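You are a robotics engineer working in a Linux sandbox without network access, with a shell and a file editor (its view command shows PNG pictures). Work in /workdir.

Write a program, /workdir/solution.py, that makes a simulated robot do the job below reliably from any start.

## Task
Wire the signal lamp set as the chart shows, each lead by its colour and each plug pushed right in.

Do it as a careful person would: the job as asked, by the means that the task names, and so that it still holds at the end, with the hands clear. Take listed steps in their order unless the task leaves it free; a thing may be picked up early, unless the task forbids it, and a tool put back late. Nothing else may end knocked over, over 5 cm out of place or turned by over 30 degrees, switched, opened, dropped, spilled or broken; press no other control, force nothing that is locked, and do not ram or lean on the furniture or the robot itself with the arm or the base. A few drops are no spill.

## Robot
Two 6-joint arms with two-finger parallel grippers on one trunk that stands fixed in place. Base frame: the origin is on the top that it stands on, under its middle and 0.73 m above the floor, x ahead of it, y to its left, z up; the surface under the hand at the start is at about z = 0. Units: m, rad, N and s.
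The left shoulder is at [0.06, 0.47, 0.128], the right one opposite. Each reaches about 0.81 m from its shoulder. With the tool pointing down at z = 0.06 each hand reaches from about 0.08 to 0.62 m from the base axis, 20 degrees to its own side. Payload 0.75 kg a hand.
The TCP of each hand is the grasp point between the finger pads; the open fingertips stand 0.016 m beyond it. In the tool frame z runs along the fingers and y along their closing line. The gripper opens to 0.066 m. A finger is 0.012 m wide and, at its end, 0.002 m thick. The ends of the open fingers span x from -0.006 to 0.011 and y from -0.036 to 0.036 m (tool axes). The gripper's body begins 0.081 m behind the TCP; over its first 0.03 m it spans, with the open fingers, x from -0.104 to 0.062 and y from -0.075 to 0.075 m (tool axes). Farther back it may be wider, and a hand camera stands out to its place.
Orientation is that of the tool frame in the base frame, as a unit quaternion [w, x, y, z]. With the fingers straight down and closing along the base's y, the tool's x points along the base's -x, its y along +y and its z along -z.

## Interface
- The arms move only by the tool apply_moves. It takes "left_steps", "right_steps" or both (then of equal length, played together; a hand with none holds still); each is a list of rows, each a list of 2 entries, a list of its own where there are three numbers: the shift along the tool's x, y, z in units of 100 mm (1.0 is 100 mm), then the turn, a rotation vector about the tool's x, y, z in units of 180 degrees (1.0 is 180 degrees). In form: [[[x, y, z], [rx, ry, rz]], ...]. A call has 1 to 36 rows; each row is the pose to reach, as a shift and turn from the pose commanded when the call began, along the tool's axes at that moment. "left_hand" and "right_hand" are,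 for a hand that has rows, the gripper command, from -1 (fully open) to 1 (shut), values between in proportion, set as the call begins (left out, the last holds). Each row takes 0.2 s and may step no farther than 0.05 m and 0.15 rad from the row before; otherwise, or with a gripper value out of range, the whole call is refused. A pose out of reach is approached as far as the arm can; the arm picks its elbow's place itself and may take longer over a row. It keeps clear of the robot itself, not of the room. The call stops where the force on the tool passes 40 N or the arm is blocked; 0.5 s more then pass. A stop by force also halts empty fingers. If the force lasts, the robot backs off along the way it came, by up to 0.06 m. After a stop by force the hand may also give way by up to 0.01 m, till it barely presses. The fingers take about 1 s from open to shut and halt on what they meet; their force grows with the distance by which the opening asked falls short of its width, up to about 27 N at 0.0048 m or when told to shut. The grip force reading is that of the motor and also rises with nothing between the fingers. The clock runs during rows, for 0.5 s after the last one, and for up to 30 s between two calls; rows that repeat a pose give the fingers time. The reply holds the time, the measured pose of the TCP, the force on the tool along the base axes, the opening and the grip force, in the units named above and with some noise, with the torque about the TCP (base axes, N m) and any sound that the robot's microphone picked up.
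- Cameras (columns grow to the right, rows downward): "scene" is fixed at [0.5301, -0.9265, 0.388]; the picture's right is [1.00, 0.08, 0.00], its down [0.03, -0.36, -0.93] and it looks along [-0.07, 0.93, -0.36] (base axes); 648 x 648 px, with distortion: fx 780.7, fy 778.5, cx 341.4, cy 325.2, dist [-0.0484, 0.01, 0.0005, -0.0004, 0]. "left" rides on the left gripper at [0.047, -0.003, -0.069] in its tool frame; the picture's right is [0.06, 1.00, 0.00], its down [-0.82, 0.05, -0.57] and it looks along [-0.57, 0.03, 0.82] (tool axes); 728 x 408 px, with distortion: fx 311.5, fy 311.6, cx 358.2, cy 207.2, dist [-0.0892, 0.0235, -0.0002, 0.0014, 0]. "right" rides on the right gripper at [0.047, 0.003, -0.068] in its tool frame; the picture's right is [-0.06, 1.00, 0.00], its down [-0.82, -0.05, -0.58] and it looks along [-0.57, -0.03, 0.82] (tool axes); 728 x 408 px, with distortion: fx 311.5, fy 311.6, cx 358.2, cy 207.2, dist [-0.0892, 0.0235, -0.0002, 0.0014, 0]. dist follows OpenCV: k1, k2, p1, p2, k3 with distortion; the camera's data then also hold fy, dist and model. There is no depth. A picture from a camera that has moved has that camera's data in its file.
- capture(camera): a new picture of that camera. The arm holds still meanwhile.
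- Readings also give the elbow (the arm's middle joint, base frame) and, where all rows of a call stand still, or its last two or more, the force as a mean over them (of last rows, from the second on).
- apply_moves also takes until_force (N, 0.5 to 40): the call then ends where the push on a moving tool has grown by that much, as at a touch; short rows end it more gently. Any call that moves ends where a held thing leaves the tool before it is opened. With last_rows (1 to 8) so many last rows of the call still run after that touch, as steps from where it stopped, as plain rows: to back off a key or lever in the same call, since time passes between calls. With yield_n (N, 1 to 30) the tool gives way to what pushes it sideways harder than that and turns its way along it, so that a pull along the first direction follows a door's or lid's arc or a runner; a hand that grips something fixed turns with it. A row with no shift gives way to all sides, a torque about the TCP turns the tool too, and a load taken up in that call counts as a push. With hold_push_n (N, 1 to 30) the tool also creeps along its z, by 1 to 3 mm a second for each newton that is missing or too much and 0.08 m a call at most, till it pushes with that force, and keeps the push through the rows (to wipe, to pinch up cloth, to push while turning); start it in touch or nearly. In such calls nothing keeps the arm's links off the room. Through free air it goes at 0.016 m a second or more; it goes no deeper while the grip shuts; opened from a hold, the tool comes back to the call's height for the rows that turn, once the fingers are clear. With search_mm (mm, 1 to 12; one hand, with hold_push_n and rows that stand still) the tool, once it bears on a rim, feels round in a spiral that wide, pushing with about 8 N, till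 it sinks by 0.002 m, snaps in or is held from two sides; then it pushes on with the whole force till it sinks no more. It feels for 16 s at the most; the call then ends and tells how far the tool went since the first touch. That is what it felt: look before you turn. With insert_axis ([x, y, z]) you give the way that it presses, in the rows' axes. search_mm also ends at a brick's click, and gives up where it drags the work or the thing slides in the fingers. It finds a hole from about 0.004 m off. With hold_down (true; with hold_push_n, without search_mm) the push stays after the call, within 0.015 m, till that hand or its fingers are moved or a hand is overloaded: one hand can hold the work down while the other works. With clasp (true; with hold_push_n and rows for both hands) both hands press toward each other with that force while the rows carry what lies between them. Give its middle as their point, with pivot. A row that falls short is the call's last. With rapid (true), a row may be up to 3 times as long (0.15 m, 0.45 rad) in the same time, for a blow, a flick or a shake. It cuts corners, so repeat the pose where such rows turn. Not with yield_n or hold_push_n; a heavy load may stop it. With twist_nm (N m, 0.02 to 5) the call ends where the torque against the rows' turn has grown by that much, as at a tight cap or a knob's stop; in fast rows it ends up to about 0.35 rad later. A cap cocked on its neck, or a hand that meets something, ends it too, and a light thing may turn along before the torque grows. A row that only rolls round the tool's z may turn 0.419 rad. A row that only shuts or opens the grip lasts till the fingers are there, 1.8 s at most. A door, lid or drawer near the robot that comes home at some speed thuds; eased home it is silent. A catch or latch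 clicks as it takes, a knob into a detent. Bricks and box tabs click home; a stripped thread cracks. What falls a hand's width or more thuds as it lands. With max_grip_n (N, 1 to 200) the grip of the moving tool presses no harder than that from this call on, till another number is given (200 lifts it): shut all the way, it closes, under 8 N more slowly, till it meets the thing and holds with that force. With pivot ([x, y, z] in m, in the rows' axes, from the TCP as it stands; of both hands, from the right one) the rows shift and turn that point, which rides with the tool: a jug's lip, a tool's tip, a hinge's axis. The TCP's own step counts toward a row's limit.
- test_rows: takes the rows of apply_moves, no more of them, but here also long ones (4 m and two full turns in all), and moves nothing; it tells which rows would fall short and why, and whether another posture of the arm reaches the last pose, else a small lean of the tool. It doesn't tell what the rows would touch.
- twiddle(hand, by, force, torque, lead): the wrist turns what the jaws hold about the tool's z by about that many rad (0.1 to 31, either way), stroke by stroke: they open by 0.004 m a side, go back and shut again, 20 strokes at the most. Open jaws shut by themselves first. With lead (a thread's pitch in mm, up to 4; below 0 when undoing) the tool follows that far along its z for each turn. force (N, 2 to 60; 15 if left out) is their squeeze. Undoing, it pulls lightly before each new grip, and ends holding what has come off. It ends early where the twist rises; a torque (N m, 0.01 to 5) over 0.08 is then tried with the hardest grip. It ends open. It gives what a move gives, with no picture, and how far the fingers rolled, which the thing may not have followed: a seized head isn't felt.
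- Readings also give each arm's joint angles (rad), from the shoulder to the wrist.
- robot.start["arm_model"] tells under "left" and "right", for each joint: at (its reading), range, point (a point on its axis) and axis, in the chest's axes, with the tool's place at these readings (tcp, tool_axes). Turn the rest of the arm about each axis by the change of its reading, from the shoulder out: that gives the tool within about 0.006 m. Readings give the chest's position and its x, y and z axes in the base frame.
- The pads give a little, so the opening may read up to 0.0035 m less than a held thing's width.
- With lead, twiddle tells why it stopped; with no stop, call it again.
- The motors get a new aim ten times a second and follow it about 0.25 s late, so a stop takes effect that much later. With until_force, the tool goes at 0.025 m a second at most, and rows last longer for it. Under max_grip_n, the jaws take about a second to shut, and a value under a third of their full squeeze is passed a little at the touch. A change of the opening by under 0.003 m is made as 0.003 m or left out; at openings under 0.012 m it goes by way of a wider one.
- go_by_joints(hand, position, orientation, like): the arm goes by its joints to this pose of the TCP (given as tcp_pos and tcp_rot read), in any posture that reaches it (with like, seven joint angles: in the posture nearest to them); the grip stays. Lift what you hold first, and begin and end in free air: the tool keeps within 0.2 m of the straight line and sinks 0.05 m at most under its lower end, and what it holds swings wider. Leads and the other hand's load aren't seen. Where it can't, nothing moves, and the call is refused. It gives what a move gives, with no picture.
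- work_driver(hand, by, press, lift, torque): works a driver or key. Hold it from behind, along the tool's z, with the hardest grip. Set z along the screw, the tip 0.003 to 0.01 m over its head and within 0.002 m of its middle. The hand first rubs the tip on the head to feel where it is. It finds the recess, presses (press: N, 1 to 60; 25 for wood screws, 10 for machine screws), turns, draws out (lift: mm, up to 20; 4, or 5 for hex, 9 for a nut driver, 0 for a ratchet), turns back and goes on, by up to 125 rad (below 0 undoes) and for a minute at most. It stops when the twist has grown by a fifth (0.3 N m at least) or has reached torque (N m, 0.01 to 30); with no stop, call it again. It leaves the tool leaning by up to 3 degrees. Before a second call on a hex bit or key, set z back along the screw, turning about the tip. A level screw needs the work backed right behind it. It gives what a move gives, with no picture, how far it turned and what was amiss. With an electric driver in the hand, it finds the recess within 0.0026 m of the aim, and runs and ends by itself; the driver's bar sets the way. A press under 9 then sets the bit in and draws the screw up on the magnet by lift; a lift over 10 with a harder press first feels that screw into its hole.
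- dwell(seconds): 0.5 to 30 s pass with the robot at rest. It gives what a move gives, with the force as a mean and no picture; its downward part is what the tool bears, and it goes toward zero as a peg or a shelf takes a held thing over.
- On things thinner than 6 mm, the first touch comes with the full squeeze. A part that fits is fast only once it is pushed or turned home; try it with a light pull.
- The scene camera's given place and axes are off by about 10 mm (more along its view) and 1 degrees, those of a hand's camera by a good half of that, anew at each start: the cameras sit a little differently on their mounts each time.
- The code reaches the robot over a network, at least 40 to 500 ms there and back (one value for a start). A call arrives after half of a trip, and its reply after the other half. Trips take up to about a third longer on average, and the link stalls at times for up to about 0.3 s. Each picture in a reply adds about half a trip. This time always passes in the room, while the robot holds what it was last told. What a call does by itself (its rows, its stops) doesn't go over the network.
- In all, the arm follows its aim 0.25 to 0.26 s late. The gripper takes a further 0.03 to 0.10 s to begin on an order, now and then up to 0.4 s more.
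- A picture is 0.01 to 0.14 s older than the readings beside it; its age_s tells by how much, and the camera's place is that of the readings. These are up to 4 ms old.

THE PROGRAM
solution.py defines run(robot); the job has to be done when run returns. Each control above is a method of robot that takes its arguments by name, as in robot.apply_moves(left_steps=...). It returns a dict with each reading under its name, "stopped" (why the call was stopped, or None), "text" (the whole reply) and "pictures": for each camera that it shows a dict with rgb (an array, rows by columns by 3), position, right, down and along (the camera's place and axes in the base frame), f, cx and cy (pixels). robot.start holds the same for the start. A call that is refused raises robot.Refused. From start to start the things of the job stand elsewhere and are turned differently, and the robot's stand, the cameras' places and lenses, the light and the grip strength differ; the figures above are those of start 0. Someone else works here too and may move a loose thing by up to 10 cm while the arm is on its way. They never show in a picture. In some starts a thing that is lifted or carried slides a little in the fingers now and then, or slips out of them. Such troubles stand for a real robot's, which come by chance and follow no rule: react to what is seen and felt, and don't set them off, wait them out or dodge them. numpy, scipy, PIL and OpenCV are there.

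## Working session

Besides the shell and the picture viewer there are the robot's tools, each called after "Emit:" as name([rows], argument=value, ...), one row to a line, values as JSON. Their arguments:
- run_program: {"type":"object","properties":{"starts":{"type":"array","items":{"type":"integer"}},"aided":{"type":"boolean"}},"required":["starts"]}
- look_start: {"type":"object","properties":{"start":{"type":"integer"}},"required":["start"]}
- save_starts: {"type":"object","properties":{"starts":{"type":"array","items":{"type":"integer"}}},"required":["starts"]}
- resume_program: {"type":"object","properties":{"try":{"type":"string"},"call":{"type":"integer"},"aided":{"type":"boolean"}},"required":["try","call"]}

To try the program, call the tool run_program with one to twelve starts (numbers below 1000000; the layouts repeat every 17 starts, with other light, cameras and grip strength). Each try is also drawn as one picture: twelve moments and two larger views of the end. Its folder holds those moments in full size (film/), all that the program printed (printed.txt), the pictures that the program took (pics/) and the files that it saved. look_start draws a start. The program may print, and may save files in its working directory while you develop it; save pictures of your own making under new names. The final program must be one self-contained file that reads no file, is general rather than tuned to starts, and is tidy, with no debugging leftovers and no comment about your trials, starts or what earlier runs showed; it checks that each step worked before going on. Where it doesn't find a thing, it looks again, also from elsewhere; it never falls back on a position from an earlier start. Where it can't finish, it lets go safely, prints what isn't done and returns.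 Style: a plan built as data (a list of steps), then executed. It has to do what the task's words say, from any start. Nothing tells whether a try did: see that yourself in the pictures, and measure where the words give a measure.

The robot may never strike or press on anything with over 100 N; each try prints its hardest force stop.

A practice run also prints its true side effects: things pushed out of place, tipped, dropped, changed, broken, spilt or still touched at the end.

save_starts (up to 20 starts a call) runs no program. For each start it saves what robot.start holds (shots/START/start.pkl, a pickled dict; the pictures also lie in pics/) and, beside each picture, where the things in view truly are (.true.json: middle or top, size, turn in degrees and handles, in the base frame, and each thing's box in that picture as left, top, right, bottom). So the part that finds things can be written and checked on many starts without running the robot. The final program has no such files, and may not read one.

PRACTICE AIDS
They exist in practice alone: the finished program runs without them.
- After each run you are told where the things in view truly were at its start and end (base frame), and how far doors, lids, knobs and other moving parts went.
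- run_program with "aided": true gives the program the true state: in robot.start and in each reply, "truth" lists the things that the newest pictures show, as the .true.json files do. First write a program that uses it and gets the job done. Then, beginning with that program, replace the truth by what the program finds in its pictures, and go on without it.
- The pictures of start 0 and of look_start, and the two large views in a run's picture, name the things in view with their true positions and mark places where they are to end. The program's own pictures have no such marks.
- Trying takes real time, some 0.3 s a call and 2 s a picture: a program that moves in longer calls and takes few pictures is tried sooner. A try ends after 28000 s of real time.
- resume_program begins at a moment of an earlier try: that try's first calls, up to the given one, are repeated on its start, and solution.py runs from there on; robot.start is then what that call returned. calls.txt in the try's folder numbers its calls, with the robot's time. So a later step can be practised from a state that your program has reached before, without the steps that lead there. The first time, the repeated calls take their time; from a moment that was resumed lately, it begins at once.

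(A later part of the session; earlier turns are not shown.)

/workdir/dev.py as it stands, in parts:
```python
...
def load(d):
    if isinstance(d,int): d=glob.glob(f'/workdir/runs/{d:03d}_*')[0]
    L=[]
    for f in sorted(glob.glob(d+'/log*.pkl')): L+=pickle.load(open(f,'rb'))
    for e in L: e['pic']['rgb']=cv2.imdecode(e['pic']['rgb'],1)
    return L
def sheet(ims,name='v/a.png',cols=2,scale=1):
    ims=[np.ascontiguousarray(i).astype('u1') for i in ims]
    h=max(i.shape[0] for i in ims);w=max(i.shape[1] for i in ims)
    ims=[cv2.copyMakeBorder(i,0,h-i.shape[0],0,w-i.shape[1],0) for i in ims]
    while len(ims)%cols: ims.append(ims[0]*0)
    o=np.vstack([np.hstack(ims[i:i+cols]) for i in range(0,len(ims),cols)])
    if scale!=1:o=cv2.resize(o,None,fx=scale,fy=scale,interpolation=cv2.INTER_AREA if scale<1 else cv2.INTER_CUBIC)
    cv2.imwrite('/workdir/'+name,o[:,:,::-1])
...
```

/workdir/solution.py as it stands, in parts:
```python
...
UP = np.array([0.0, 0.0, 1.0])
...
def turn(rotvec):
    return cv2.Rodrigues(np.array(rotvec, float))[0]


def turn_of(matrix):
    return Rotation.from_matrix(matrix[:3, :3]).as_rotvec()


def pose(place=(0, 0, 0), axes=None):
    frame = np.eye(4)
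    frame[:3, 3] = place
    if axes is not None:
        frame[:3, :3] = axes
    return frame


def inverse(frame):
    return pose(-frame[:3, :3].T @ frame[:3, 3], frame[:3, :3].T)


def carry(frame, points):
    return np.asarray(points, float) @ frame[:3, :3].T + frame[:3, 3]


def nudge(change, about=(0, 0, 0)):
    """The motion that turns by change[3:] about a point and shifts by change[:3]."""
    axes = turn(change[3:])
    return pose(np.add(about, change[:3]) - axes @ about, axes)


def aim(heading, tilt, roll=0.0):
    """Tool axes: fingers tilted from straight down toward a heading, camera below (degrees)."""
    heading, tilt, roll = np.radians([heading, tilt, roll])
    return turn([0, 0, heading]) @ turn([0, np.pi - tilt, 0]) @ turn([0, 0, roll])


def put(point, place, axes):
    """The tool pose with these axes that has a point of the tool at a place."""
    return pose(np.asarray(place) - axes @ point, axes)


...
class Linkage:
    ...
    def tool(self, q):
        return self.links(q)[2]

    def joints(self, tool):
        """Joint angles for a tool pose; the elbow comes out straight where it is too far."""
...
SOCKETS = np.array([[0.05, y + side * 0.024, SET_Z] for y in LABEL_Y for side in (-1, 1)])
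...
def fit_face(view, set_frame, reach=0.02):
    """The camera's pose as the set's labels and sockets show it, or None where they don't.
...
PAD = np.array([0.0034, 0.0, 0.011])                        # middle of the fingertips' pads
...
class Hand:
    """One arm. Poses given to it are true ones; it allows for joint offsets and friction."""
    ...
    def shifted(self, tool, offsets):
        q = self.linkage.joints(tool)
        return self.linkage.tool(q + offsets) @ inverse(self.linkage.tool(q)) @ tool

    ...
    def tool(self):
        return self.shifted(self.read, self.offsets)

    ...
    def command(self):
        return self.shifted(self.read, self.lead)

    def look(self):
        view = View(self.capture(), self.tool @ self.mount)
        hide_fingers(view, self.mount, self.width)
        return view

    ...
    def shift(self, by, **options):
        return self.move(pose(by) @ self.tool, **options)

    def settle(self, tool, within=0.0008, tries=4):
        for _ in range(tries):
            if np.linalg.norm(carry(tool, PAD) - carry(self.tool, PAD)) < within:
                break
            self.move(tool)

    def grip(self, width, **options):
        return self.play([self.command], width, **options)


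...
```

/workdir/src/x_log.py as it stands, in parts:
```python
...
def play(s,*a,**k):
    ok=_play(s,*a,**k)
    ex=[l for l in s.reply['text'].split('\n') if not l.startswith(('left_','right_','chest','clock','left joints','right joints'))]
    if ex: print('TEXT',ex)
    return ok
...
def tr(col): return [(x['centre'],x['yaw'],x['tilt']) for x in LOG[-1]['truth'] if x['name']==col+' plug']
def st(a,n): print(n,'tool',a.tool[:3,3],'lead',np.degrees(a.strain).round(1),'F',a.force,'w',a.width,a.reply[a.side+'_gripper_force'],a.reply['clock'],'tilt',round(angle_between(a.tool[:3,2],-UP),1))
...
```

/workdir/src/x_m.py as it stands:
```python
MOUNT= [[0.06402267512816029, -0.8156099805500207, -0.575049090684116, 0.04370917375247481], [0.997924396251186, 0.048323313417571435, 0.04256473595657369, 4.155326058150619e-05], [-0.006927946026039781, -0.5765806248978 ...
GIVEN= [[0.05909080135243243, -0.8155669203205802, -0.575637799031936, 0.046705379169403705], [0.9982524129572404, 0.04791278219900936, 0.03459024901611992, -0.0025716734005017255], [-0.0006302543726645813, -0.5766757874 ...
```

Emit:
resume_program(try="004_start1", call=35, aided=true)

```text
start 1: the program ran to its end; ended at 99 s after 24 calls; force stops 0; side effects: sg yellow lead a is still touched; sg yellow lead is still touched; picture: runs/008_start1/film.png
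truly, at the start (base frame, m): red lead middle [0.382, -0.283, 0.012]; red plug middle [0.493, -0.322, 0.015], turned 84.0 degrees; red plug middle [0.499, -0.267, 0.015], turned 84.0 degrees; yellow lead middle [0.468, 0.352, 0.012]; yellow plug middle [0.579, 0.312, 0.015], turned 84.0 degrees; yellow plug middle [0.585, 0.368, 0.015], turned 84.0 degrees; blue lead middle [0.395, -0.395, 0.012]; blue plug middle [0.507, -0.434, 0.015], turned 84.0 degrees; blue plug middle [0.512, -0.379, 0.015], turned 84.0 degrees; black lead middle [0.432, 0.245, 0.012]; black plug middle [0.543, 0.205, 0.015], turned 84.0 degrees; black plug middle [0.549, 0.261, 0.015], turned 84.0 degrees; signal lamp set middle [0.401, -0.018, 0.049], turned 84.0 degrees; wiring chart middle [0.158, -0.084, 0.133], turned 86.0 degrees; signal project board middle [0.485, -0.027, 0.005], turned 84.0 degrees
truly, at the end (base frame, m): red lead middle [0.382, -0.283, 0.012]; red plug middle [0.493, -0.322, 0.015], turned 84.0 degrees; red plug middle [0.499, -0.267, 0.015], turned 84.0 degrees; yellow lead middle [0.473, 0.201, 0.054]; yellow plug middle [0.472, 0.143, 0.088], turned -129.0 degrees; yellow plug middle [0.576, 0.343, 0.015], turned 146.0 degrees; blue lead middle [0.395, -0.395, 0.012]; blue plug middle [0.507, -0.434, 0.015], turned 84.0 degrees; blue plug middle [0.512, -0.379, 0.015], turned 84.0 degrees; black lead middle [0.432, 0.245, 0.012]; black plug middle [0.543, 0.205, 0.015], turned 84.0 degrees; black plug middle [0.549, 0.261, 0.015], turned 84.0 degrees; signal lamp set middle [0.401, -0.018, 0.049], turned 84.0 degrees; signal project board middle [0.485, -0.027, 0.005], turned 84.0 degrees; wiring chart middle [0.158, -0.084, 0.133], turned 86.0 degrees
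hover tool [0.5999 0.1493 0.1193] lead [-0.4 -1.1  0.4 -0.9 -0.5 -0.2] F [-6.5  3.  -0.5] w 0.0109 31.0 68.2 tilt 57.6
hover tool [0.599  0.1465 0.071 ] lead [-0.1 -0.9  1.2 -0.2 -0.1  0.5] F [2.2 0.6 2.1] w 0.0109 31.1 69.8 tilt 57.7
[ 0.0034 -0.0024  0.0622]
TEXT ["stopped in row 2 (left hand): the force on the tool changed by as much as was asked; the commanded pose now lies on the row's line, as far along as the tool got"]
plant tool [0.5998 0.146  0.0523] lead [-0.  -1.8  0.9 -1.9 -0.7  3. ] F [ 2.1 -0.9  1.5] w 0.0109 30.9 72.1 tilt 57.8
[([0.604, 0.137, 0.038], -155.0, 0), ([0.589, 0.368, 0.015], 163.0, 89)]
soft tool [0.6004 0.145  0.0521] lead [ 0.  -0.2  0.1  1.2 -0.1 -1.2] F [-1.3  0.5  6. ] w 0.0114 8.1 75.0 tilt 58.4
swung tool [0.6001 0.1442 0.0497] lead [ 0.  -0.1 -0.3  0.9  0.6 -1.1] F [-5.1  1.   5.7] w 0.0117 6.4 77.1 tilt 48.2
[([0.603, 0.137, 0.038], -154.0, 2), ([0.589, 0.368, 0.015], 163.0, 89)]
swung tool [0.6006 0.1424 0.0495] lead [ 0.  -0.1 -0.6  0.3  1.2 -1. ] F [-5.1  2.2  6.5] w 0.0117 6.4 79.9 tilt 38.3
[([0.603, 0.136, 0.037], -153.0, 3), ([0.589, 0.368, 0.015], 163.0, 89)]
swung tool [0.6012 0.1408 0.0488] lead [-0.  -0.  -0.8  0.4  0.9 -0.5] F [-5.6  3.2  7.6] w 0.012 6.8 82.7 tilt 28.4
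[([0.603, 0.136, 0.037], -153.0, 4), ([0.589, 0.367, 0.015], 163.0, 89)]
up tool [0.5978 0.1439 0.0933] lead [ 0.   2.5 -1.2 -0.1  0.2 -0.6] F [-0.2  1.5 -3.3] w 0.0109 31.4 86.9 tilt 25.7
[([0.6, 0.139, 0.083], -153.0, 5), ([0.589, 0.367, 0.015], 162.0, 90)]
[([0.471, 0.143, 0.114], -129.0, 4), ([0.572, 0.346, 0.015], 152.0, 90)] [0.4686 0.1468 0.039 ]
[-1.9796 -1.7929  3.3175]
[-1.9865  1.07   -2.4733] [ 0.33 -0.82 -1.18 -0.36  0.82  0.4 ]
[-0.416   0.3521 -1.9476] [ 0.27 -0.37 -0.23 -0.32 -0.14  0.45]
[ 1.423  -0.9128 -0.8454] [ 0.18  0.99  0.77 -0.07 -0.28  0.1 ]
[-0.3168  1.7823 -0.1766] [-0.32  0.56  0.36 -0.06  0.36  0.69]
[ 0.4933 -0.9057  2.3379] [-0.2  -0.65 -0.28 -0.4  -0.66  0.62]
[([0.472, 0.143, 0.088], -129.0, 4), ([0.576, 0.343, 0.015], 146.0, 90)] [0.4686 0.1468 0.039 ]
```

```bash
cd /workdir; tail -12 runs/008_start1/calls.txt | cut -c1-200; python -c "
from dev import *
L=load(8);sheet([L[i]['pic']['rgb'] for i in (1,4,5,-1)])"
```

```text
48 85.3 s apply_moves
49 86.9 s apply_moves
50 87.5 s capture
51 90.0 s apply_moves
52 90.5 s capture
53 92.1 s apply_moves
54 93.4 s apply_moves
55 94.6 s apply_moves
56 95.8 s apply_moves
57 97.0 s apply_moves
58 98.3 s apply_moves
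59 98.7 s capture
```

View /workdir/v/a.png

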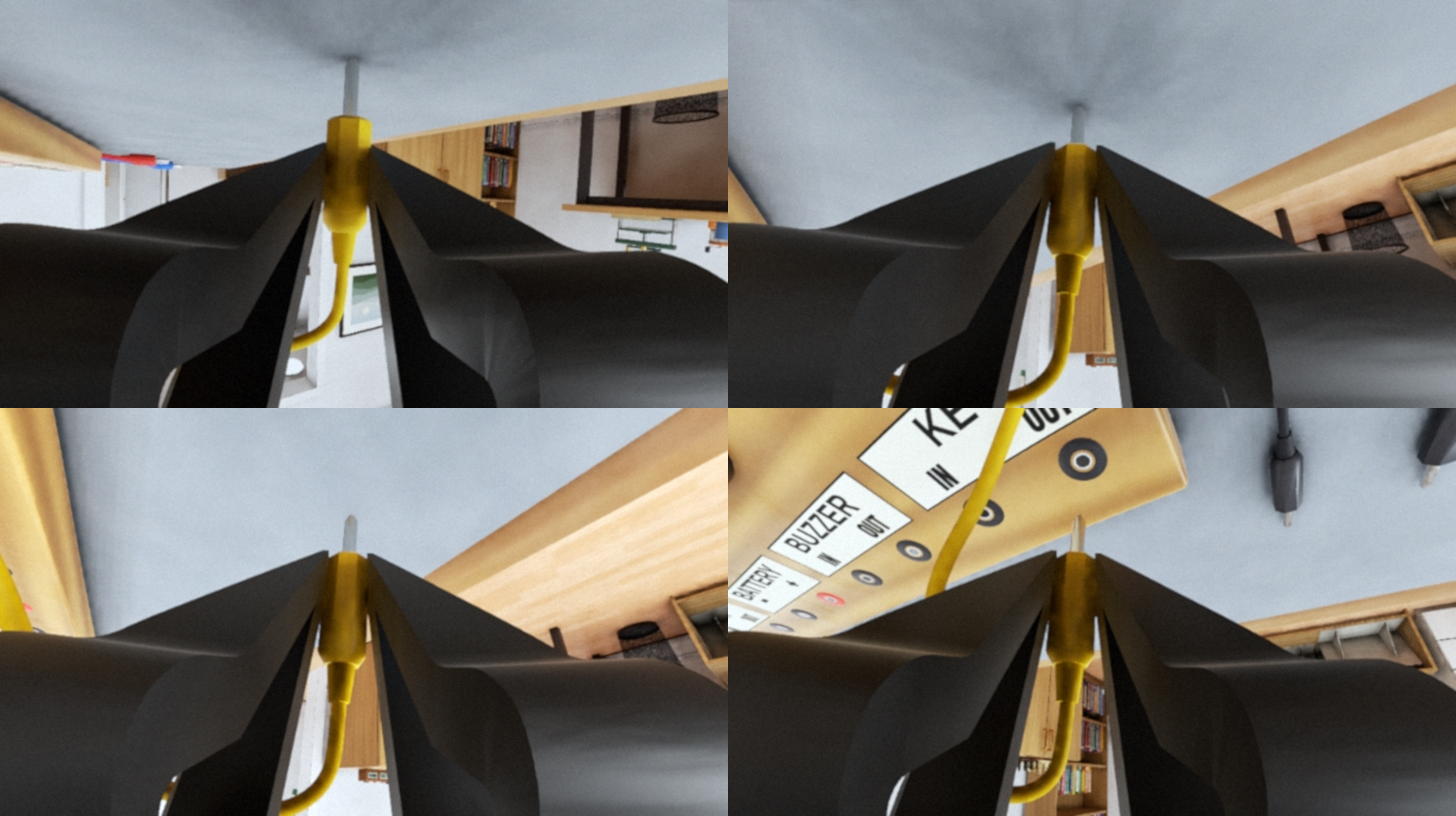

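View /workdir/runs/008_start1/film.png

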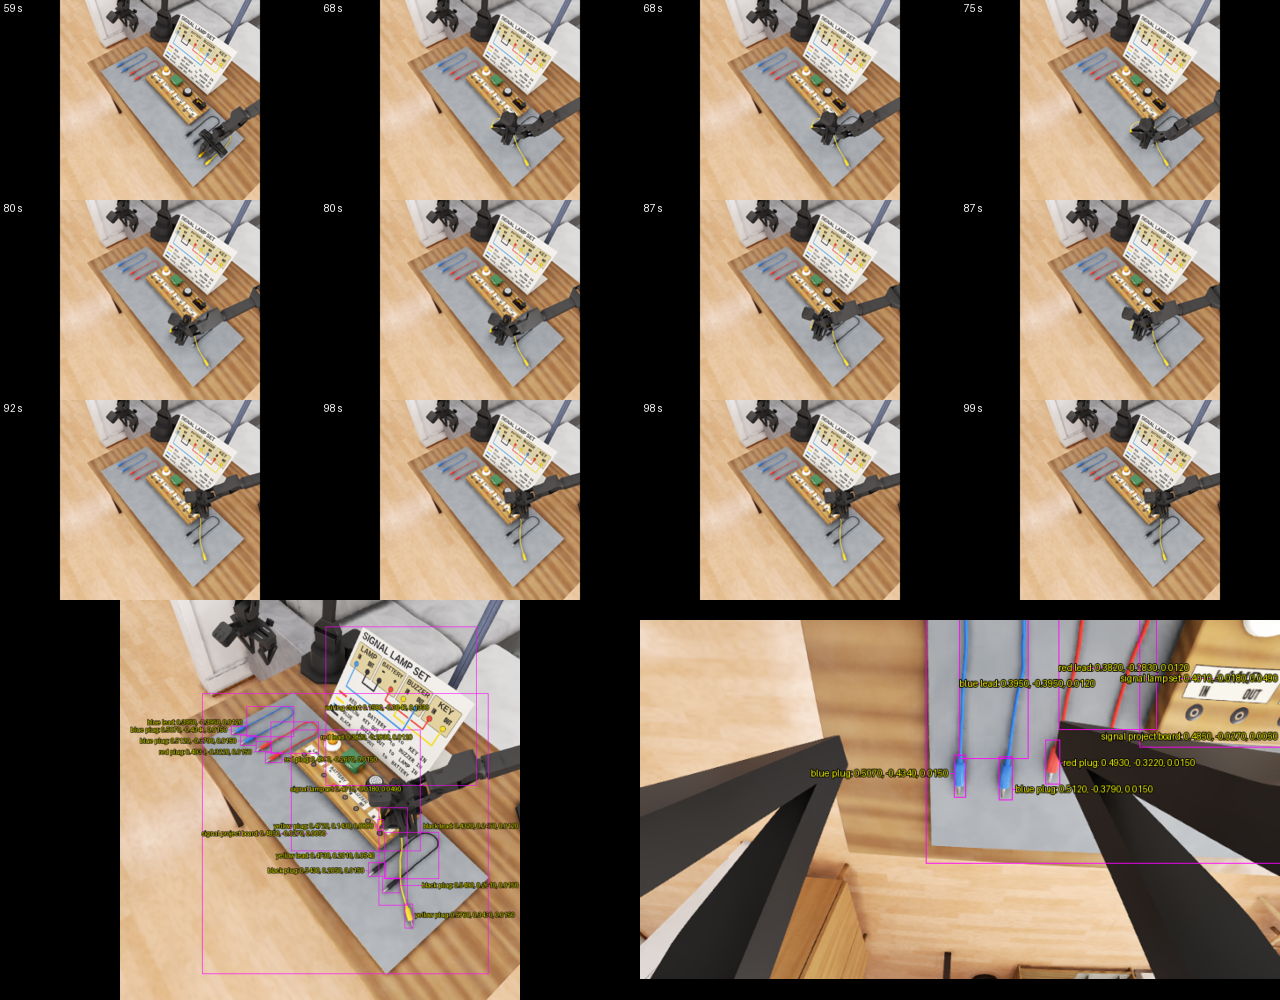

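```bash
cd /workdir; cat >> src/x_m.py <<'E'
def restore(robot):
    F=pose([.401,-.018,0],turn([0,0,np.radians(-6)]))
    a=Hand(robot,'left');a.offsets=np.radians([0.5,0.3645,-0.0584,-0.9947,0.5221,-1.1639]);a.mount=np.array(MOUNT)
    return F,-6,a
E
cat > src/x_exp6.py <<'E'
def main(robot):
    F,yaw,a=restore(robot)
    sk=carry(F,SOCKETS[7]);dn=lambda:(a.command[:3,:3].T@-UP).tolist()
    for h in (.025,.015,.008,.003):
        v=a.look();c=np.array(tr('yellow')[0][0]);print(tr('yellow')[0],c-sk)
        a.shift(sk+[0,0,.0285+h]-c);st(a,'h')
    v=a.look();print(tr('yellow')[0]);f=fit_face(v,F,.01);print(f[:3,3]-v.frame[:3,3])
    a.shift([0,0,-.015],until_force=3);st(a,'touch');a.look();print(tr('yellow')[0])
    a.play([a.command]*3,hold_push_n=15,search_mm=4,insert_axis=dn());st(a,'search');a.look();print(tr('yellow')[0])
    a.play([a.command]*15,hold_push_n=28,insert_axis=dn());st(a,'push');a.look();print(tr('yellow')[0])
    a.play([a.command]*15,hold_push_n=1,insert_axis=dn());st(a,'ease');a.look();print(tr('yellow')[0])
    a.grip(.025);st(a,'open');a.look();print(tr('yellow')[0])
    a.shift(-.04*a.tool[:3,2]);a.look();print(tr('yellow')[0])
E
cat src/[a-d]_*.py src/x_log.py src/x_m.py src/x_exp6.py > solution.py
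```

```text
(no output)
```

Emit:
resume_program(try="008_start1", call=52, aided=true)

```text
start 1: the program ran to its end; ended at 128 s after 22 calls; force stops 0; side effects: none; picture: runs/009_start1/film.png
truly, at the start (base frame, m): red lead middle [0.382, -0.283, 0.012]; red plug middle [0.493, -0.322, 0.015], turned 84.0 degrees; red plug middle [0.499, -0.267, 0.015], turned 84.0 degrees; yellow lead middle [0.468, 0.352, 0.012]; yellow plug middle [0.579, 0.312, 0.015], turned 84.0 degrees; yellow plug middle [0.585, 0.368, 0.015], turned 84.0 degrees; blue lead middle [0.395, -0.395, 0.012]; blue plug middle [0.507, -0.434, 0.015], turned 84.0 degrees; blue plug middle [0.512, -0.379, 0.015], turned 84.0 degrees; black lead middle [0.432, 0.245, 0.012]; black plug middle [0.543, 0.205, 0.015], turned 84.0 degrees; black plug middle [0.549, 0.261, 0.015], turned 84.0 degrees; signal lamp set middle [0.401, -0.018, 0.049], turned 84.0 degrees; wiring chart middle [0.158, -0.084, 0.133], turned 86.0 degrees; signal project board middle [0.485, -0.027, 0.005], turned 84.0 degrees
truly, at the end (base frame, m): red lead middle [0.382, -0.283, 0.012]; red plug middle [0.493, -0.322, 0.015], turned 84.0 degrees; red plug middle [0.499, -0.267, 0.015], turned 84.0 degrees; yellow lead middle [0.463, 0.212, 0.041]; yellow plug middle [0.468, 0.145, 0.059], turned -130.0 degrees; yellow plug middle [0.576, 0.343, 0.015], turned 144.0 degrees; blue lead middle [0.395, -0.395, 0.012]; blue plug middle [0.507, -0.434, 0.015], turned 84.0 degrees; blue plug middle [0.512, -0.379, 0.015], turned 84.0 degrees; black lead middle [0.432, 0.245, 0.012]; black plug middle [0.543, 0.205, 0.015], turned 84.0 degrees; black plug middle [0.549, 0.261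, 0.015], turned 84.0 degrees; signal lamp set middle [0.401, -0.018, 0.049], turned 84.0 degrees; signal project board middle [0.485, -0.027, 0.005], turned 84.0 degrees; wiring chart middle [0.158, -0.084, 0.133], turned 86.0 degrees
([0.471, 0.143, 0.114], -129.0, 4) [ 0.0024 -0.0038  0.075 ]
h tool [0.4614 0.1508 0.1048] lead [ 0.4 -1.4 -0.3 -0.2  0.1  0.6] F [ 1.1 -1.3  0.8] w 0.0109 31.0 93.6 tilt 28.2
([0.465, 0.147, 0.094], -129.0, 3) [-0.0036  0.0002  0.055 ]
h tool [0.4627 0.1515 0.0894] lead [ 0.3 -0.8 -0.5 -0.2  0.5  0.5] F [-1.3  0.   1.2] w 0.0109 30.9 95.8 tilt 28.3
([0.467, 0.148, 0.077], -129.0, 3) [-0.0016  0.0012  0.038 ]
h tool [0.463  0.1513 0.0842] lead [ 0.2 -0.5 -1.   0.2  0.2  0.1] F [-3.5  1.9  0.3] w 0.0109 31.1 97.8 tilt 27.9
([0.467, 0.147, 0.074], -129.0, 3) [-0.0016  0.0002  0.035 ]
h tool [0.4648 0.1503 0.0791] lead [ 0.3 -0.5 -0.7 -0.2  0.1  0.5] F [-4.8  4.3  0.4] w 0.0109 30.9 99.8 tilt 28.2
([0.469, 0.146, 0.069], -129.0, 3)
[-0.     -0.     -0.0008]
TEXT ["stopped in row 1 (left hand): the force on the tool changed by as much as was asked; the commanded pose now lies on the row's line, as far along as the tool got"]
touch tool [0.4679 0.1475 0.0751] lead [ 0.2 -1.4  1.5  0.1 -1.2  0.2] F [-0.9  1.4  1. ] w 0.0109 31.4 102.6 tilt 29.2
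([0.472, 0.143, 0.065], -129.0, 3)
TEXT ['the left tool went since the first touch: [-0.005, 0.0032, -0.0075]', 'stopped in row 3 (left hand): it sank and bears again, or is held from two sides; the commanded pose is now the measured one']
search tool [0.4652 0.149  0.0676] lead [ 0.3 -0.7 -2.5 -0.7  3.7  1.5] F [0.7 0.6 2.4] w 0.0109 31.1 112.3 tilt 30.7
([0.47, 0.145, 0.059], -129.0, 6)
push tool [0.4714 0.1443 0.0586] lead [ 0.1  0.9 -1.6  0.1  5.9  0.2] F [-16.5  12.5  31.6] w 0.0107 31.0 117.1 tilt 33.8
([0.47, 0.145, 0.059], -130.0, 6)
ease tool [0.4699 0.1454 0.059 ] lead [ 0.1  0.8  0.3  0.2 -1.9  0.1] F [ 1.6 -0.9  3.7] w 0.0107 31.1 122.0 tilt 32.2
([0.467, 0.147, 0.059], -129.0, 2)
open tool [0.4735 0.15   0.0591] lead [-0.4  0.7  0.4 -0.8 -0.7  0.8] F [0.  1.6 5.8] w 0.0247 0.0 124.2 tilt 32.1
([0.469, 0.145, 0.059], -129.0, 2)
([0.468, 0.145, 0.059], -130.0, 2)
```

```bash
cd /workdir; python -c "
from dev import *
L=load(9);print(len(L));sheet([L[i]['pic']['rgb'][40:300,240:480] for i in range(4,12)],cols=4,scale=1.6)"; tail -22 runs/009_start1/calls.txt | tr '\n' ';'
```

```text
12
53 91.4 s capture;54 92.2 s capture;55 93.6 s apply_moves;56 94.1 s capture;57 95.8 s apply_moves;58 96.3 s capture;59 97.8 s apply_moves;60 98.3 s capture;61 99.8 s apply_moves;62 100.4 s capture;63 102.6 s apply_moves;64 103.2 s capture;65 112.3 s apply_moves;66 112.8 s capture;67 117.1 s apply_moves;68 117.7 s capture;69 122.0 s apply_moves;70 122.5 s capture;71 124.2 s apply_moves;72 124.7 s capture;73 126.5 s apply_moves;74 127.0 s capture;
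```

View /workdir/v/a.png

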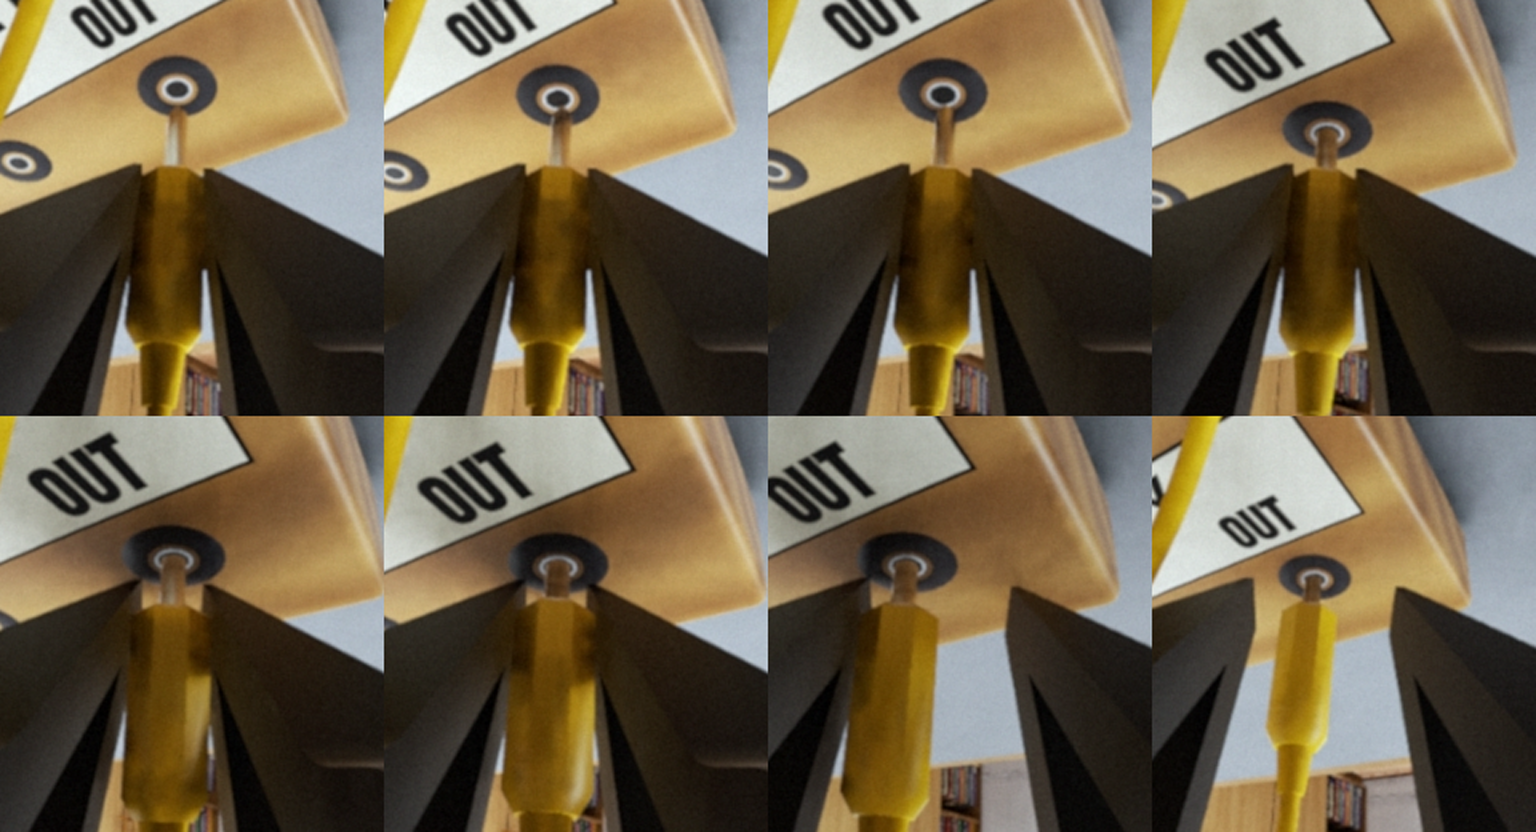

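```bash
cd /workdir; cat > src/x_exp6.py <<'E'
def jac(a):
    q=a.linkage.joints(a.read);T=a.linkage.tool(q);J=[]
    for d in np.eye(6)*1e-5:
        U=a.linkage.tool(q+d);J.append(np.r_[U[:3,3]-T[:3,3],turn_of(U@inverse(T))]/1e-5)
    return np.array(J).T
def tq(a): return -jac(a).T@np.r_[a.force,a.reply[a.side+'_wrist_torque']]
def main(robot):
    F,yaw,a=restore(robot)
    sk=carry(F,SOCKETS[7]);dn=lambda:(a.command[:3,:3].T@-UP).tolist()
    for f in (8,14,20,26):
        a.play([a.command]*15,hold_push_n=f,yield_n=1,insert_axis=dn());st(a,'push');a.look();print(tr('yellow')[0],tq(a))
    a.play([a.command]*15,hold_push_n=1,yield_n=1,insert_axis=dn());st(a,'ease');a.look();print(tr('yellow')[0])
    q0=a.linkage.joints(a.read);C=C0=a.read.copy();t0=tq(a)
    for j in range(6):
      o=[]
      for s in (1,-1):
        d=np.zeros(6);d[j]=np.radians([.6,.6,1,3,3,3][j])*s
        N=a.shifted(C0,d);S=inverse(C)@N;C=N
        a.play([a.command@S]*3);o.append((d-(a.linkage.joints(a.read)-q0),tq(a)))
      print(j,np.degrees(o[0][0]-o[1][0]).round(2),(o[0][1]-o[1][1]).round(2),((o[0][1]-o[1][1])/(o[0][0]-o[1][0]))[j])
E
cat src/[a-d]_*.py src/x_log.py src/x_m.py src/x_exp6.py > solution.py
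```

```text
(no output)
```

Emit:
resume_program(try="009_start1", call=66, aided=true)

```text
start 1: the program ran to its end; ended at 158 s after 23 calls; force stops 0; side effects: sg yellow lead a is still touched; sg yellow lead is still touched; picture: runs/010_start1/film.png
truly, at the start (base frame, m): red lead middle [0.382, -0.283, 0.012]; red plug middle [0.493, -0.322, 0.015], turned 84.0 degrees; red plug middle [0.499, -0.267, 0.015], turned 84.0 degrees; yellow lead middle [0.468, 0.352, 0.012]; yellow plug middle [0.579, 0.312, 0.015], turned 84.0 degrees; yellow plug middle [0.585, 0.368, 0.015], turned 84.0 degrees; blue lead middle [0.395, -0.395, 0.012]; blue plug middle [0.507, -0.434, 0.015], turned 84.0 degrees; blue plug middle [0.512, -0.379, 0.015], turned 84.0 degrees; black lead middle [0.432, 0.245, 0.012]; black plug middle [0.543, 0.205, 0.015], turned 84.0 degrees; black plug middle [0.549, 0.261, 0.015], turned 84.0 degrees; signal lamp set middle [0.401, -0.018, 0.049], turned 84.0 degrees; wiring chart middle [0.158, -0.084, 0.133], turned 86.0 degrees; signal project board middle [0.485, -0.027, 0.005], turned 84.0 degrees
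truly, at the end (base frame, m): red lead middle [0.382, -0.283, 0.012]; red plug middle [0.493, -0.322, 0.015], turned 84.0 degrees; red plug middle [0.499, -0.267, 0.015], turned 84.0 degrees; yellow lead middle [0.463, 0.212, 0.04]; yellow plug middle [0.464, 0.149, 0.052], turned -128.0 degrees; yellow plug middle [0.576, 0.343, 0.015], turned 143.0 degrees; blue lead middle [0.395, -0.395, 0.012]; blue plug middle [0.506, -0.434, 0.015], turned 84.0 degrees; blue plug middle [0.512, -0.379, 0.015], turned 84.0 degrees; black lead middle [0.431, 0.245, 0.012]; black plug middle [0.543, 0.205, 0.015], turned 84.0 degrees; black plug middle [0.549, 0.261, 0.015], turned 84.0 degrees; signal lamp set middle [0.399, -0.017, 0.049], turned 85.0 degrees; signal project board middle [0.485, -0.027, 0.005], turned 84.0 degrees; wiring chart middle [0.158, -0.084, 0.133], turned 86.0 degrees
push tool [0.4654 0.1495 0.0675] lead [-0.  -0.2 -0.8  0.1  1.4 -0. ] F [-3.5  3.6 11.7] w 0.0109 31.0 117.8 tilt 31.5
([0.47, 0.145, 0.059], -129.0, 6) [-0.3325 -5.6724  2.5295 -0.0594  0.3079  0.0044]
push tool [0.4649 0.1495 0.0669] lead [ 0.  -0.5 -1.5  0.2  2.2  0. ] F [-4.1  2.6 14.8] w 0.0109 31.3 122.7 tilt 32.5
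([0.47, 0.145, 0.058], -129.0, 5) [ 0.2571 -7.1351  3.5631  0.0599  0.5673  0.0194]
push tool [0.4647 0.1499 0.0654] lead [ 0.  -0.9 -2.4  0.1  3.8  0.1] F [-3.2  2.3 20.5] w 0.0109 30.7 127.6 tilt 34.4
([0.47, 0.145, 0.057], -129.0, 4) [  0.1373 -10.2703   6.0821   0.0444   1.601    0.0071]
push tool [0.4646 0.1501 0.0622] lead [ 0.1 -0.8 -2.3 -0.1  4.   0.3] F [-3.7  2.3 23.5] w 0.0109 31.0 132.4 tilt 36.2
([0.469, 0.146, 0.054], -129.0, 3) [  0.2993 -11.8936   7.1537   0.0209   2.1337  -0.0167]
ease tool [0.462  0.1512 0.0602] lead [ 0.2 -0.3  0.8 -0.4 -3.   0.5] F [ 3.8 -4.   3.5] w 0.0109 30.6 137.2 tilt 33.7
([0.466, 0.147, 0.052], -129.0, 1)
0 [ 1.11 -0.01 -0.01  0.53  0.01 -0.59] [ 1.35 -0.49 -0.11  0.14 -0.1  -0.05] 69.68308252772411
1 [-0.05  1.21  0.02  0.31 -0.01 -0.15] [ 0.67  1.44  1.37  0.04  0.79 -0.05] 68.03108609151442
2 [-0.04 -0.05  1.71  0.24  0.64 -0.19] [ 0.25 -3.92  5.83  0.09  2.46  0.02] 195.23943968037202
3 [ 0.81 -0.03 -0.01  1.45 -0.02  0.26] [ 1.47  0.65 -0.28  0.68  0.02  0.37] 26.887396167636613
4 [-0.05  0.16  0.76  0.3   4.31 -0.14] [-0.15  2.29  6.75 -0.05  4.46 -0.01] 59.20667740112892
5 [ 0.14 -0.01 -0.09 -0.14  0.25  1.24] [1.19 0.67 0.21 0.37 0.31 0.15] 6.900231810296086
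```

```bash
cd /workdir; python -c "
from dev import *
L=load(10);print(len(L));sheet([L[i]['pic']['rgb'][40:300,240:480] for i in range(2,6)],cols=4,scale=1.6)"; tail -23 runs/010_start1/calls.txt | head -12| tr '\n' ';'
```

```text
6
67 113.6 s capture;68 117.8 s apply_moves;69 118.3 s capture;70 122.7 s apply_moves;71 123.2 s capture;72 127.6 s apply_moves;73 128.2 s capture;74 132.4 s apply_moves;75 133.0 s capture;76 137.2 s apply_moves;77 137.8 s capture;78 139.7 s apply_moves;
```

View /workdir/v/a.png

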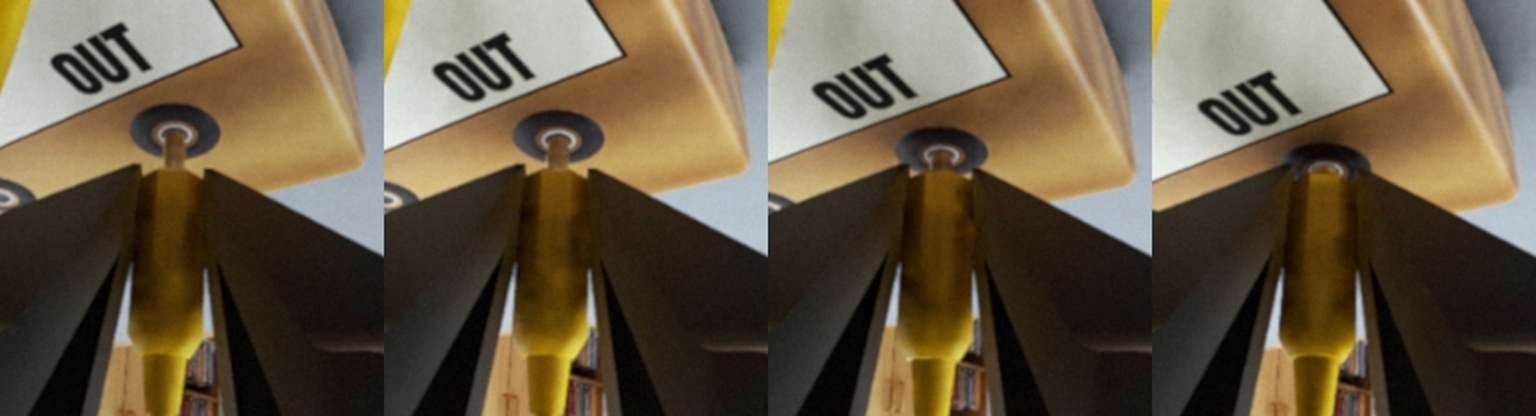

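```bash
cd /workdir; python - <<'E'
s=open('src/x_exp6.py').read()
open('src/x_m.py','a').write(s[:s.index('def main')])
E
cat > src/x_exp6.py <<'E'
def main(robot):
    F,yaw,a=restore(robot)
    sk=carry(F,SOCKETS[7]);dn=lambda:(a.command[:3,:3].T@-UP).tolist()
    def rock(angles,f):
        T=a.command;piv=carry(T,PAD);y=T[:3,1];x=np.cross(y,UP)
        a.play([nudge([0,0,0,*np.radians(y*k+x*l)],piv)@T for k,l in angles],hold_push_n=f,yield_n=1,insert_axis=dn());st(a,'push%d'%f);a.look();print(tr('yellow')[0],a.reply['left_wrist_torque'])
    rock([(k*.4,0) for k in range(1,16)],12)
    rock([(k*.15,0) for k in range(1,16)],18)
    rock([(k*.15,0) for k in range(1,16)],24)
    rock([(3*np.sin(k*np.pi/6),0) for k in range(1,25)],24)
    rock([(0,3*np.sin(k*np.pi/6)) for k in range(1,25)],28)
    rock([(-k*.4,0) for k in range(1,16)],1)
    a.grip(.025);st(a,'open');a.look();print(tr('yellow')[0])
    a.shift(-.04*a.tool[:3,2]);a.look();print(tr('yellow')[0])
E
cat src/[a-d]_*.py src/x_log.py src/x_m.py src/x_exp6.py > solution.py
```

```text
(no output)
```

Emit:
resume_program(try="009_start1", call=66, aided=true)

```text
start 1: the program ran to its end; ended at 147 s after 17 calls; force stops 1, the hardest at 40 N; side effects: none; picture: runs/011_start1/film.png
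truly, at the start (base frame, m): red lead middle [0.382, -0.283, 0.012]; red plug middle [0.493, -0.322, 0.015], turned 84.0 degrees; red plug middle [0.499, -0.267, 0.015], turned 84.0 degrees; yellow lead middle [0.468, 0.352, 0.012]; yellow plug middle [0.579, 0.312, 0.015], turned 84.0 degrees; yellow plug middle [0.585, 0.368, 0.015], turned 84.0 degrees; blue lead middle [0.395, -0.395, 0.012]; blue plug middle [0.507, -0.434, 0.015], turned 84.0 degrees; blue plug middle [0.512, -0.379, 0.015], turned 84.0 degrees; black lead middle [0.432, 0.245, 0.012]; black plug middle [0.543, 0.205, 0.015], turned 84.0 degrees; black plug middle [0.549, 0.261, 0.015], turned 84.0 degrees; signal lamp set middle [0.401, -0.018, 0.049], turned 84.0 degrees; wiring chart middle [0.158, -0.084, 0.133], turned 86.0 degrees; signal project board middle [0.485, -0.027, 0.005], turned 84.0 degrees
truly, at the end (base frame, m): red lead middle [0.382, -0.283, 0.012]; red plug middle [0.493, -0.322, 0.015], turned 84.0 degrees; red plug middle [0.499, -0.267, 0.015], turned 84.0 degrees; yellow lead middle [0.462, 0.213, 0.039]; yellow plug middle [0.467, 0.147, 0.05], turned -128.0 degrees; yellow plug middle [0.576, 0.343, 0.015], turned 144.0 degrees; blue lead middle [0.395, -0.395, 0.012]; blue plug middle [0.507, -0.434, 0.015], turned 84.0 degrees; blue plug middle [0.512, -0.379, 0.015], turned 84.0 degrees; black lead middle [0.432, 0.245, 0.012]; black plug middle [0.543, 0.205, 0.015], turned 84.0 degrees; black plug middle [0.549, 0.261, 0.015], turned 84.0 degrees; signal lamp set middle [0.4, -0.018, 0.049], turned 84.0 degrees; signal project board middle [0.485, -0.027, 0.005], turned 84.0 degrees; wiring chart middle [0.158, -0.084, 0.133], turned 86.0 degrees
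push12 tool [0.4659 0.1488 0.0677] lead [-0.1 -1.4 -3.5  0.4  5.8 -0.4] F [-1.7  2.7 11.2] w 0.0109 31.0 117.9 tilt 28.3
([0.47, 0.145, 0.059], -129.0, 6) [-0.26, -0.19, 0.02]
push18 tool [0.4659 0.1487 0.0676] lead [-0.2 -1.4 -2.4  0.4  3.4 -0.3] F [-4.1  3.3 18.9] w 0.0109 30.6 122.7 tilt 27.8
([0.47, 0.145, 0.059], -129.0, 6) [-0.15, -0.2, 0.02]
push24 tool [0.4659 0.1487 0.0674] lead [-0.1 -1.5 -2.6  0.1  3.8 -0.1] F [-2.9  2.6 26. ] w 0.0109 30.9 127.7 tilt 27.6
([0.47, 0.145, 0.059], -129.0, 6) [-0.18, -0.13, 0.02]
TEXT ['heard: snap', 'stops so far: 1, the hardest at 40 N', 'stopped in row 2 (left hand): the force on the tool passed its limit at 40 N (the readings are from after the stop); the commanded pose is now the measured one']
push24 tool [0.4642 0.1498 0.0586] lead [-0.1  0.3 -0.4  0.1 -0.1 -0.1] F [-2.1  2.2  4.6] w 0.0109 30.9 129.8 tilt 26.2
([0.468, 0.147, 0.05], -129.0, 1) [0.01, 0.09, -0.03]
TEXT ['stops so far: 1, the hardest at 40 N']
push28 tool [0.4645 0.1496 0.0584] lead [ 0.  -0.9 -3.  -0.5  4.9  0.9] F [-2.2  2.7 31.8] w 0.0109 30.9 136.4 tilt 29.3
([0.468, 0.146, 0.05], -129.0, 1) [-0.06, 0.38, -0.09]
TEXT ['stops so far: 1, the hardest at 40 N']
push1 tool [0.4623 0.1509 0.0588] lead [ 0.5  0.3  3.5 -2.2 -7.5  2.3] F [ 5.9 -3.1  4.7] w 0.0109 31.4 141.2 tilt 30.3
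([0.466, 0.147, 0.05], -128.0, 2) [0.04, 0.32, -0.05]
TEXT ['stops so far: 1, the hardest at 40 N']
open tool [0.4654 0.1554 0.0591] lead [-0.4  0.2  0.2  0.1 -0.1 -0.3] F [ 4.  -1.1  4.4] w 0.0247 0.0 143.4 tilt 30.6
([0.467, 0.147, 0.05], -128.0, 1)
TEXT ['stops so far: 1, the hardest at 40 N']
([0.467, 0.147, 0.05], -128.0, 1)
```

```bash
cd /workdir; cat > src/x_exp6.py <<'E'
def main(robot):
    F,yaw,a=restore(robot)
    sk=carry(F,SOCKETS[7]);dn=lambda:(a.command[:3,:3].T@-UP).tolist()
    def sway(mm,f):
        T=a.command;y=T[:3,1];x=np.cross(y,UP)
        a.play([pose((x*k+y*l)/1e3)@T for k,l in mm],hold_push_n=f,yield_n=1,insert_axis=dn());st(a,'push%d'%f);a.look();print(tr('yellow')[0],a.reply['left_wrist_torque'],[k for k in a.reply if 'left' not in k and 'right' not in k])
        return 'snap' in a.reply['text']
    for f in (9,13,17,21,25,28):
        if sway([(-4*np.sin(k*np.pi/6),0) for k in range(1,25)],f):break
    a.grip(.025);st(a,'open');a.look();print(tr('yellow')[0])
    a.shift(-.04*a.tool[:3,2]);a.look();print(tr('yellow')[0])
E
cat src/[a-d]_*.py src/x_log.py src/x_m.py src/x_exp6.py > solution.py
```

```text
(no output)
```

Emit:
resume_program(try="009_start1", call=66, aided=true)

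```text
start 1: the program ran to its end; ended at 158 s after 17 calls; force stops 0; side effects: sg set is still touched; sg yellow lead is still touched; picture: runs/012_start1/film.png
truly, at the start (base frame, m): red lead middle [0.382, -0.283, 0.012]; red plug middle [0.493, -0.322, 0.015], turned 84.0 degrees; red plug middle [0.499, -0.267, 0.015], turned 84.0 degrees; yellow lead middle [0.468, 0.352, 0.012]; yellow plug middle [0.579, 0.312, 0.015], turned 84.0 degrees; yellow plug middle [0.585, 0.368, 0.015], turned 84.0 degrees; blue lead middle [0.395, -0.395, 0.012]; blue plug middle [0.507, -0.434, 0.015], turned 84.0 degrees; blue plug middle [0.512, -0.379, 0.015], turned 84.0 degrees; black lead middle [0.432, 0.245, 0.012]; black plug middle [0.543, 0.205, 0.015], turned 84.0 degrees; black plug middle [0.549, 0.261, 0.015], turned 84.0 degrees; signal lamp set middle [0.401, -0.018, 0.049], turned 84.0 degrees; wiring chart middle [0.158, -0.084, 0.133], turned 86.0 degrees; signal project board middle [0.485, -0.027, 0.005], turned 84.0 degrees
truly, at the end (base frame, m): red lead middle [0.382, -0.283, 0.012]; red plug middle [0.493, -0.322, 0.015], turned 84.0 degrees; red plug middle [0.499, -0.267, 0.015], turned 84.0 degrees; yellow lead middle [0.458, 0.215, 0.039]; yellow plug middle [0.468, 0.147, 0.05], turned -129.0 degrees; yellow plug middle [0.575, 0.342, 0.015], turned 142.0 degrees; blue lead middle [0.395, -0.395, 0.012]; blue plug middle [0.507, -0.434, 0.015], turned 84.0 degrees; blue plug middle [0.512, -0.379, 0.015], turned 84.0 degrees; black lead middle [0.432, 0.245, 0.012]; black plug middle [0.543, 0.205, 0.015], turned 84.0 degrees; black plug middle [0.549, 0.261, 0.015], turned 84.0 degrees; signal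 lamp set middle [0.401, -0.018, 0.049], turned 84.0 degrees; signal project board middle [0.485, -0.027, 0.005], turned 84.0 degrees; wiring chart middle [0.158, -0.084, 0.133], turned 86.0 degrees
push9 tool [0.4643 0.15   0.0639] lead [-0.  -0.5 -2.6  0.3  4.5 -0.2] F [ 8.3 -5.5  4.3] w 0.0109 31.0 119.6 tilt 33.0
([0.469, 0.146, 0.055], -129.0, 3) [-0.06, -0.06, 0.02] ['stopped', 'text', 'clock', 'chest position', 'chest axes', 'truth', 'pictures']
push13 tool [0.4635 0.1507 0.0586] lead [ 0.  -0.4 -2.1  0.2  3.3 -0.1] F [ 7.2 -5.1 10. ] w 0.0109 31.1 126.2 tilt 34.2
([0.468, 0.146, 0.05], -129.0, 1) [-0.06, 0.05, -0.01] ['stopped', 'text', 'clock', 'chest position', 'chest axes', 'truth', 'pictures']
push17 tool [0.4632 0.1509 0.0588] lead [ 0.  -0.8 -1.9  0.2  2.9  0.1] F [10.6 -8.5 11.3] w 0.0109 30.9 132.8 tilt 35.7
([0.468, 0.147, 0.05], -129.0, 0) [-0.04, 0.0, 0.04] ['stopped', 'text', 'clock', 'chest position', 'chest axes', 'truth', 'pictures']
push21 tool [0.4628 0.1512 0.0587] lead [ 0.  -1.  -1.6  0.4  2.3 -0.1] F [ 9.3 -8.2 16.4] w 0.0109 30.9 139.4 tilt 36.8
([0.468, 0.147, 0.05], -129.0, 1) [-0.05, 0.05, 0.0] ['stopped', 'text', 'clock', 'chest position', 'chest axes', 'truth', 'pictures']
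push25 tool [0.4623 0.1513 0.0583] lead [ 0.1 -1.  -1.8  0.1  2.8  0.2] F [-0.1  0.6 30.1] w 0.0109 30.8 146.0 tilt 38.1
([0.468, 0.147, 0.05], -129.0, 2) [0.07, 0.21, -0.01] ['stopped', 'text', 'clock', 'chest position', 'chest axes', 'truth', 'pictures']
push28 tool [0.4621 0.1514 0.0582] lead [ 0.1 -0.9 -1.3  0.3  1.9 -0.1] F [-1.3  1.3 37.1] w 0.0109 31.4 152.8 tilt 39.0
([0.468, 0.147, 0.05], -129.0, 2) [0.16, 0.32, -0.06] ['stopped', 'text', 'clock', 'chest position', 'chest axes', 'truth', 'pictures']
open tool [0.4663 0.1566 0.0582] lead [-0.6 -0.7 -0.7 -0.7  0.9  1. ] F [-2.1  3.6 37.5] w 0.0244 0.0 154.9 tilt 39.2
([0.468, 0.147, 0.05], -129.0, 1)
([0.468, 0.147, 0.05], -129.0, 1)
```

```bash
cd /workdir; tail -17 runs/012_start1/calls.txt | head -6 | tr '\n' ';'; cat > src/x_exp6.py <<'E'
def main(robot):
    F,yaw,a=restore(robot)
    sk=carry(F,SOCKETS[7]);dn=lambda:(a.command[:3,:3].T@-UP).tolist()
    def sway(mm,f):
        T=a.command;y=T[:3,1];x=np.cross(y,UP)
        a.play([pose((x*k+y*l)/1e3)@T for k,l in mm],hold_push_n=f,yield_n=1,insert_axis=dn());st(a,'push%d'%f);a.look();print(tr('yellow')[0])
        return 'snap' in a.reply['text']
    a.play([a.command]*10,yield_n=1);st(a,'relax')
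    a.grip(.025);st(a,'open');T=a.tool
    G=put(PAD,carry(T,PAD)*[1,1,0]+[0,0,.060],aim(-40,29))
    a.settle(G,tries=3);st(a,'up');a.grip(0);st(a,'shut');a.look();print(tr('yellow')[0])
    for f in (9,15,21,27):
        if sway([(-3*np.sin(k*np.pi/6),0) for k in range(1,25)],f):break
    a.play([a.command]*10,yield_n=1);st(a,'relax')
    for i in range(5):
        a.play([pose([0,0,.005])@a.command]*2);st(a,'pull');a.look();print(tr('yellow')[0])
E
cat src/[a-d]_*.py src/x_log.py src/x_m.py src/x_exp6.py > solution.py
```

```text
67 113.6 s capture;68 119.6 s apply_moves;69 120.1 s capture;70 126.2 s apply_moves;71 126.7 s capture;72 132.8 s apply_moves;
```

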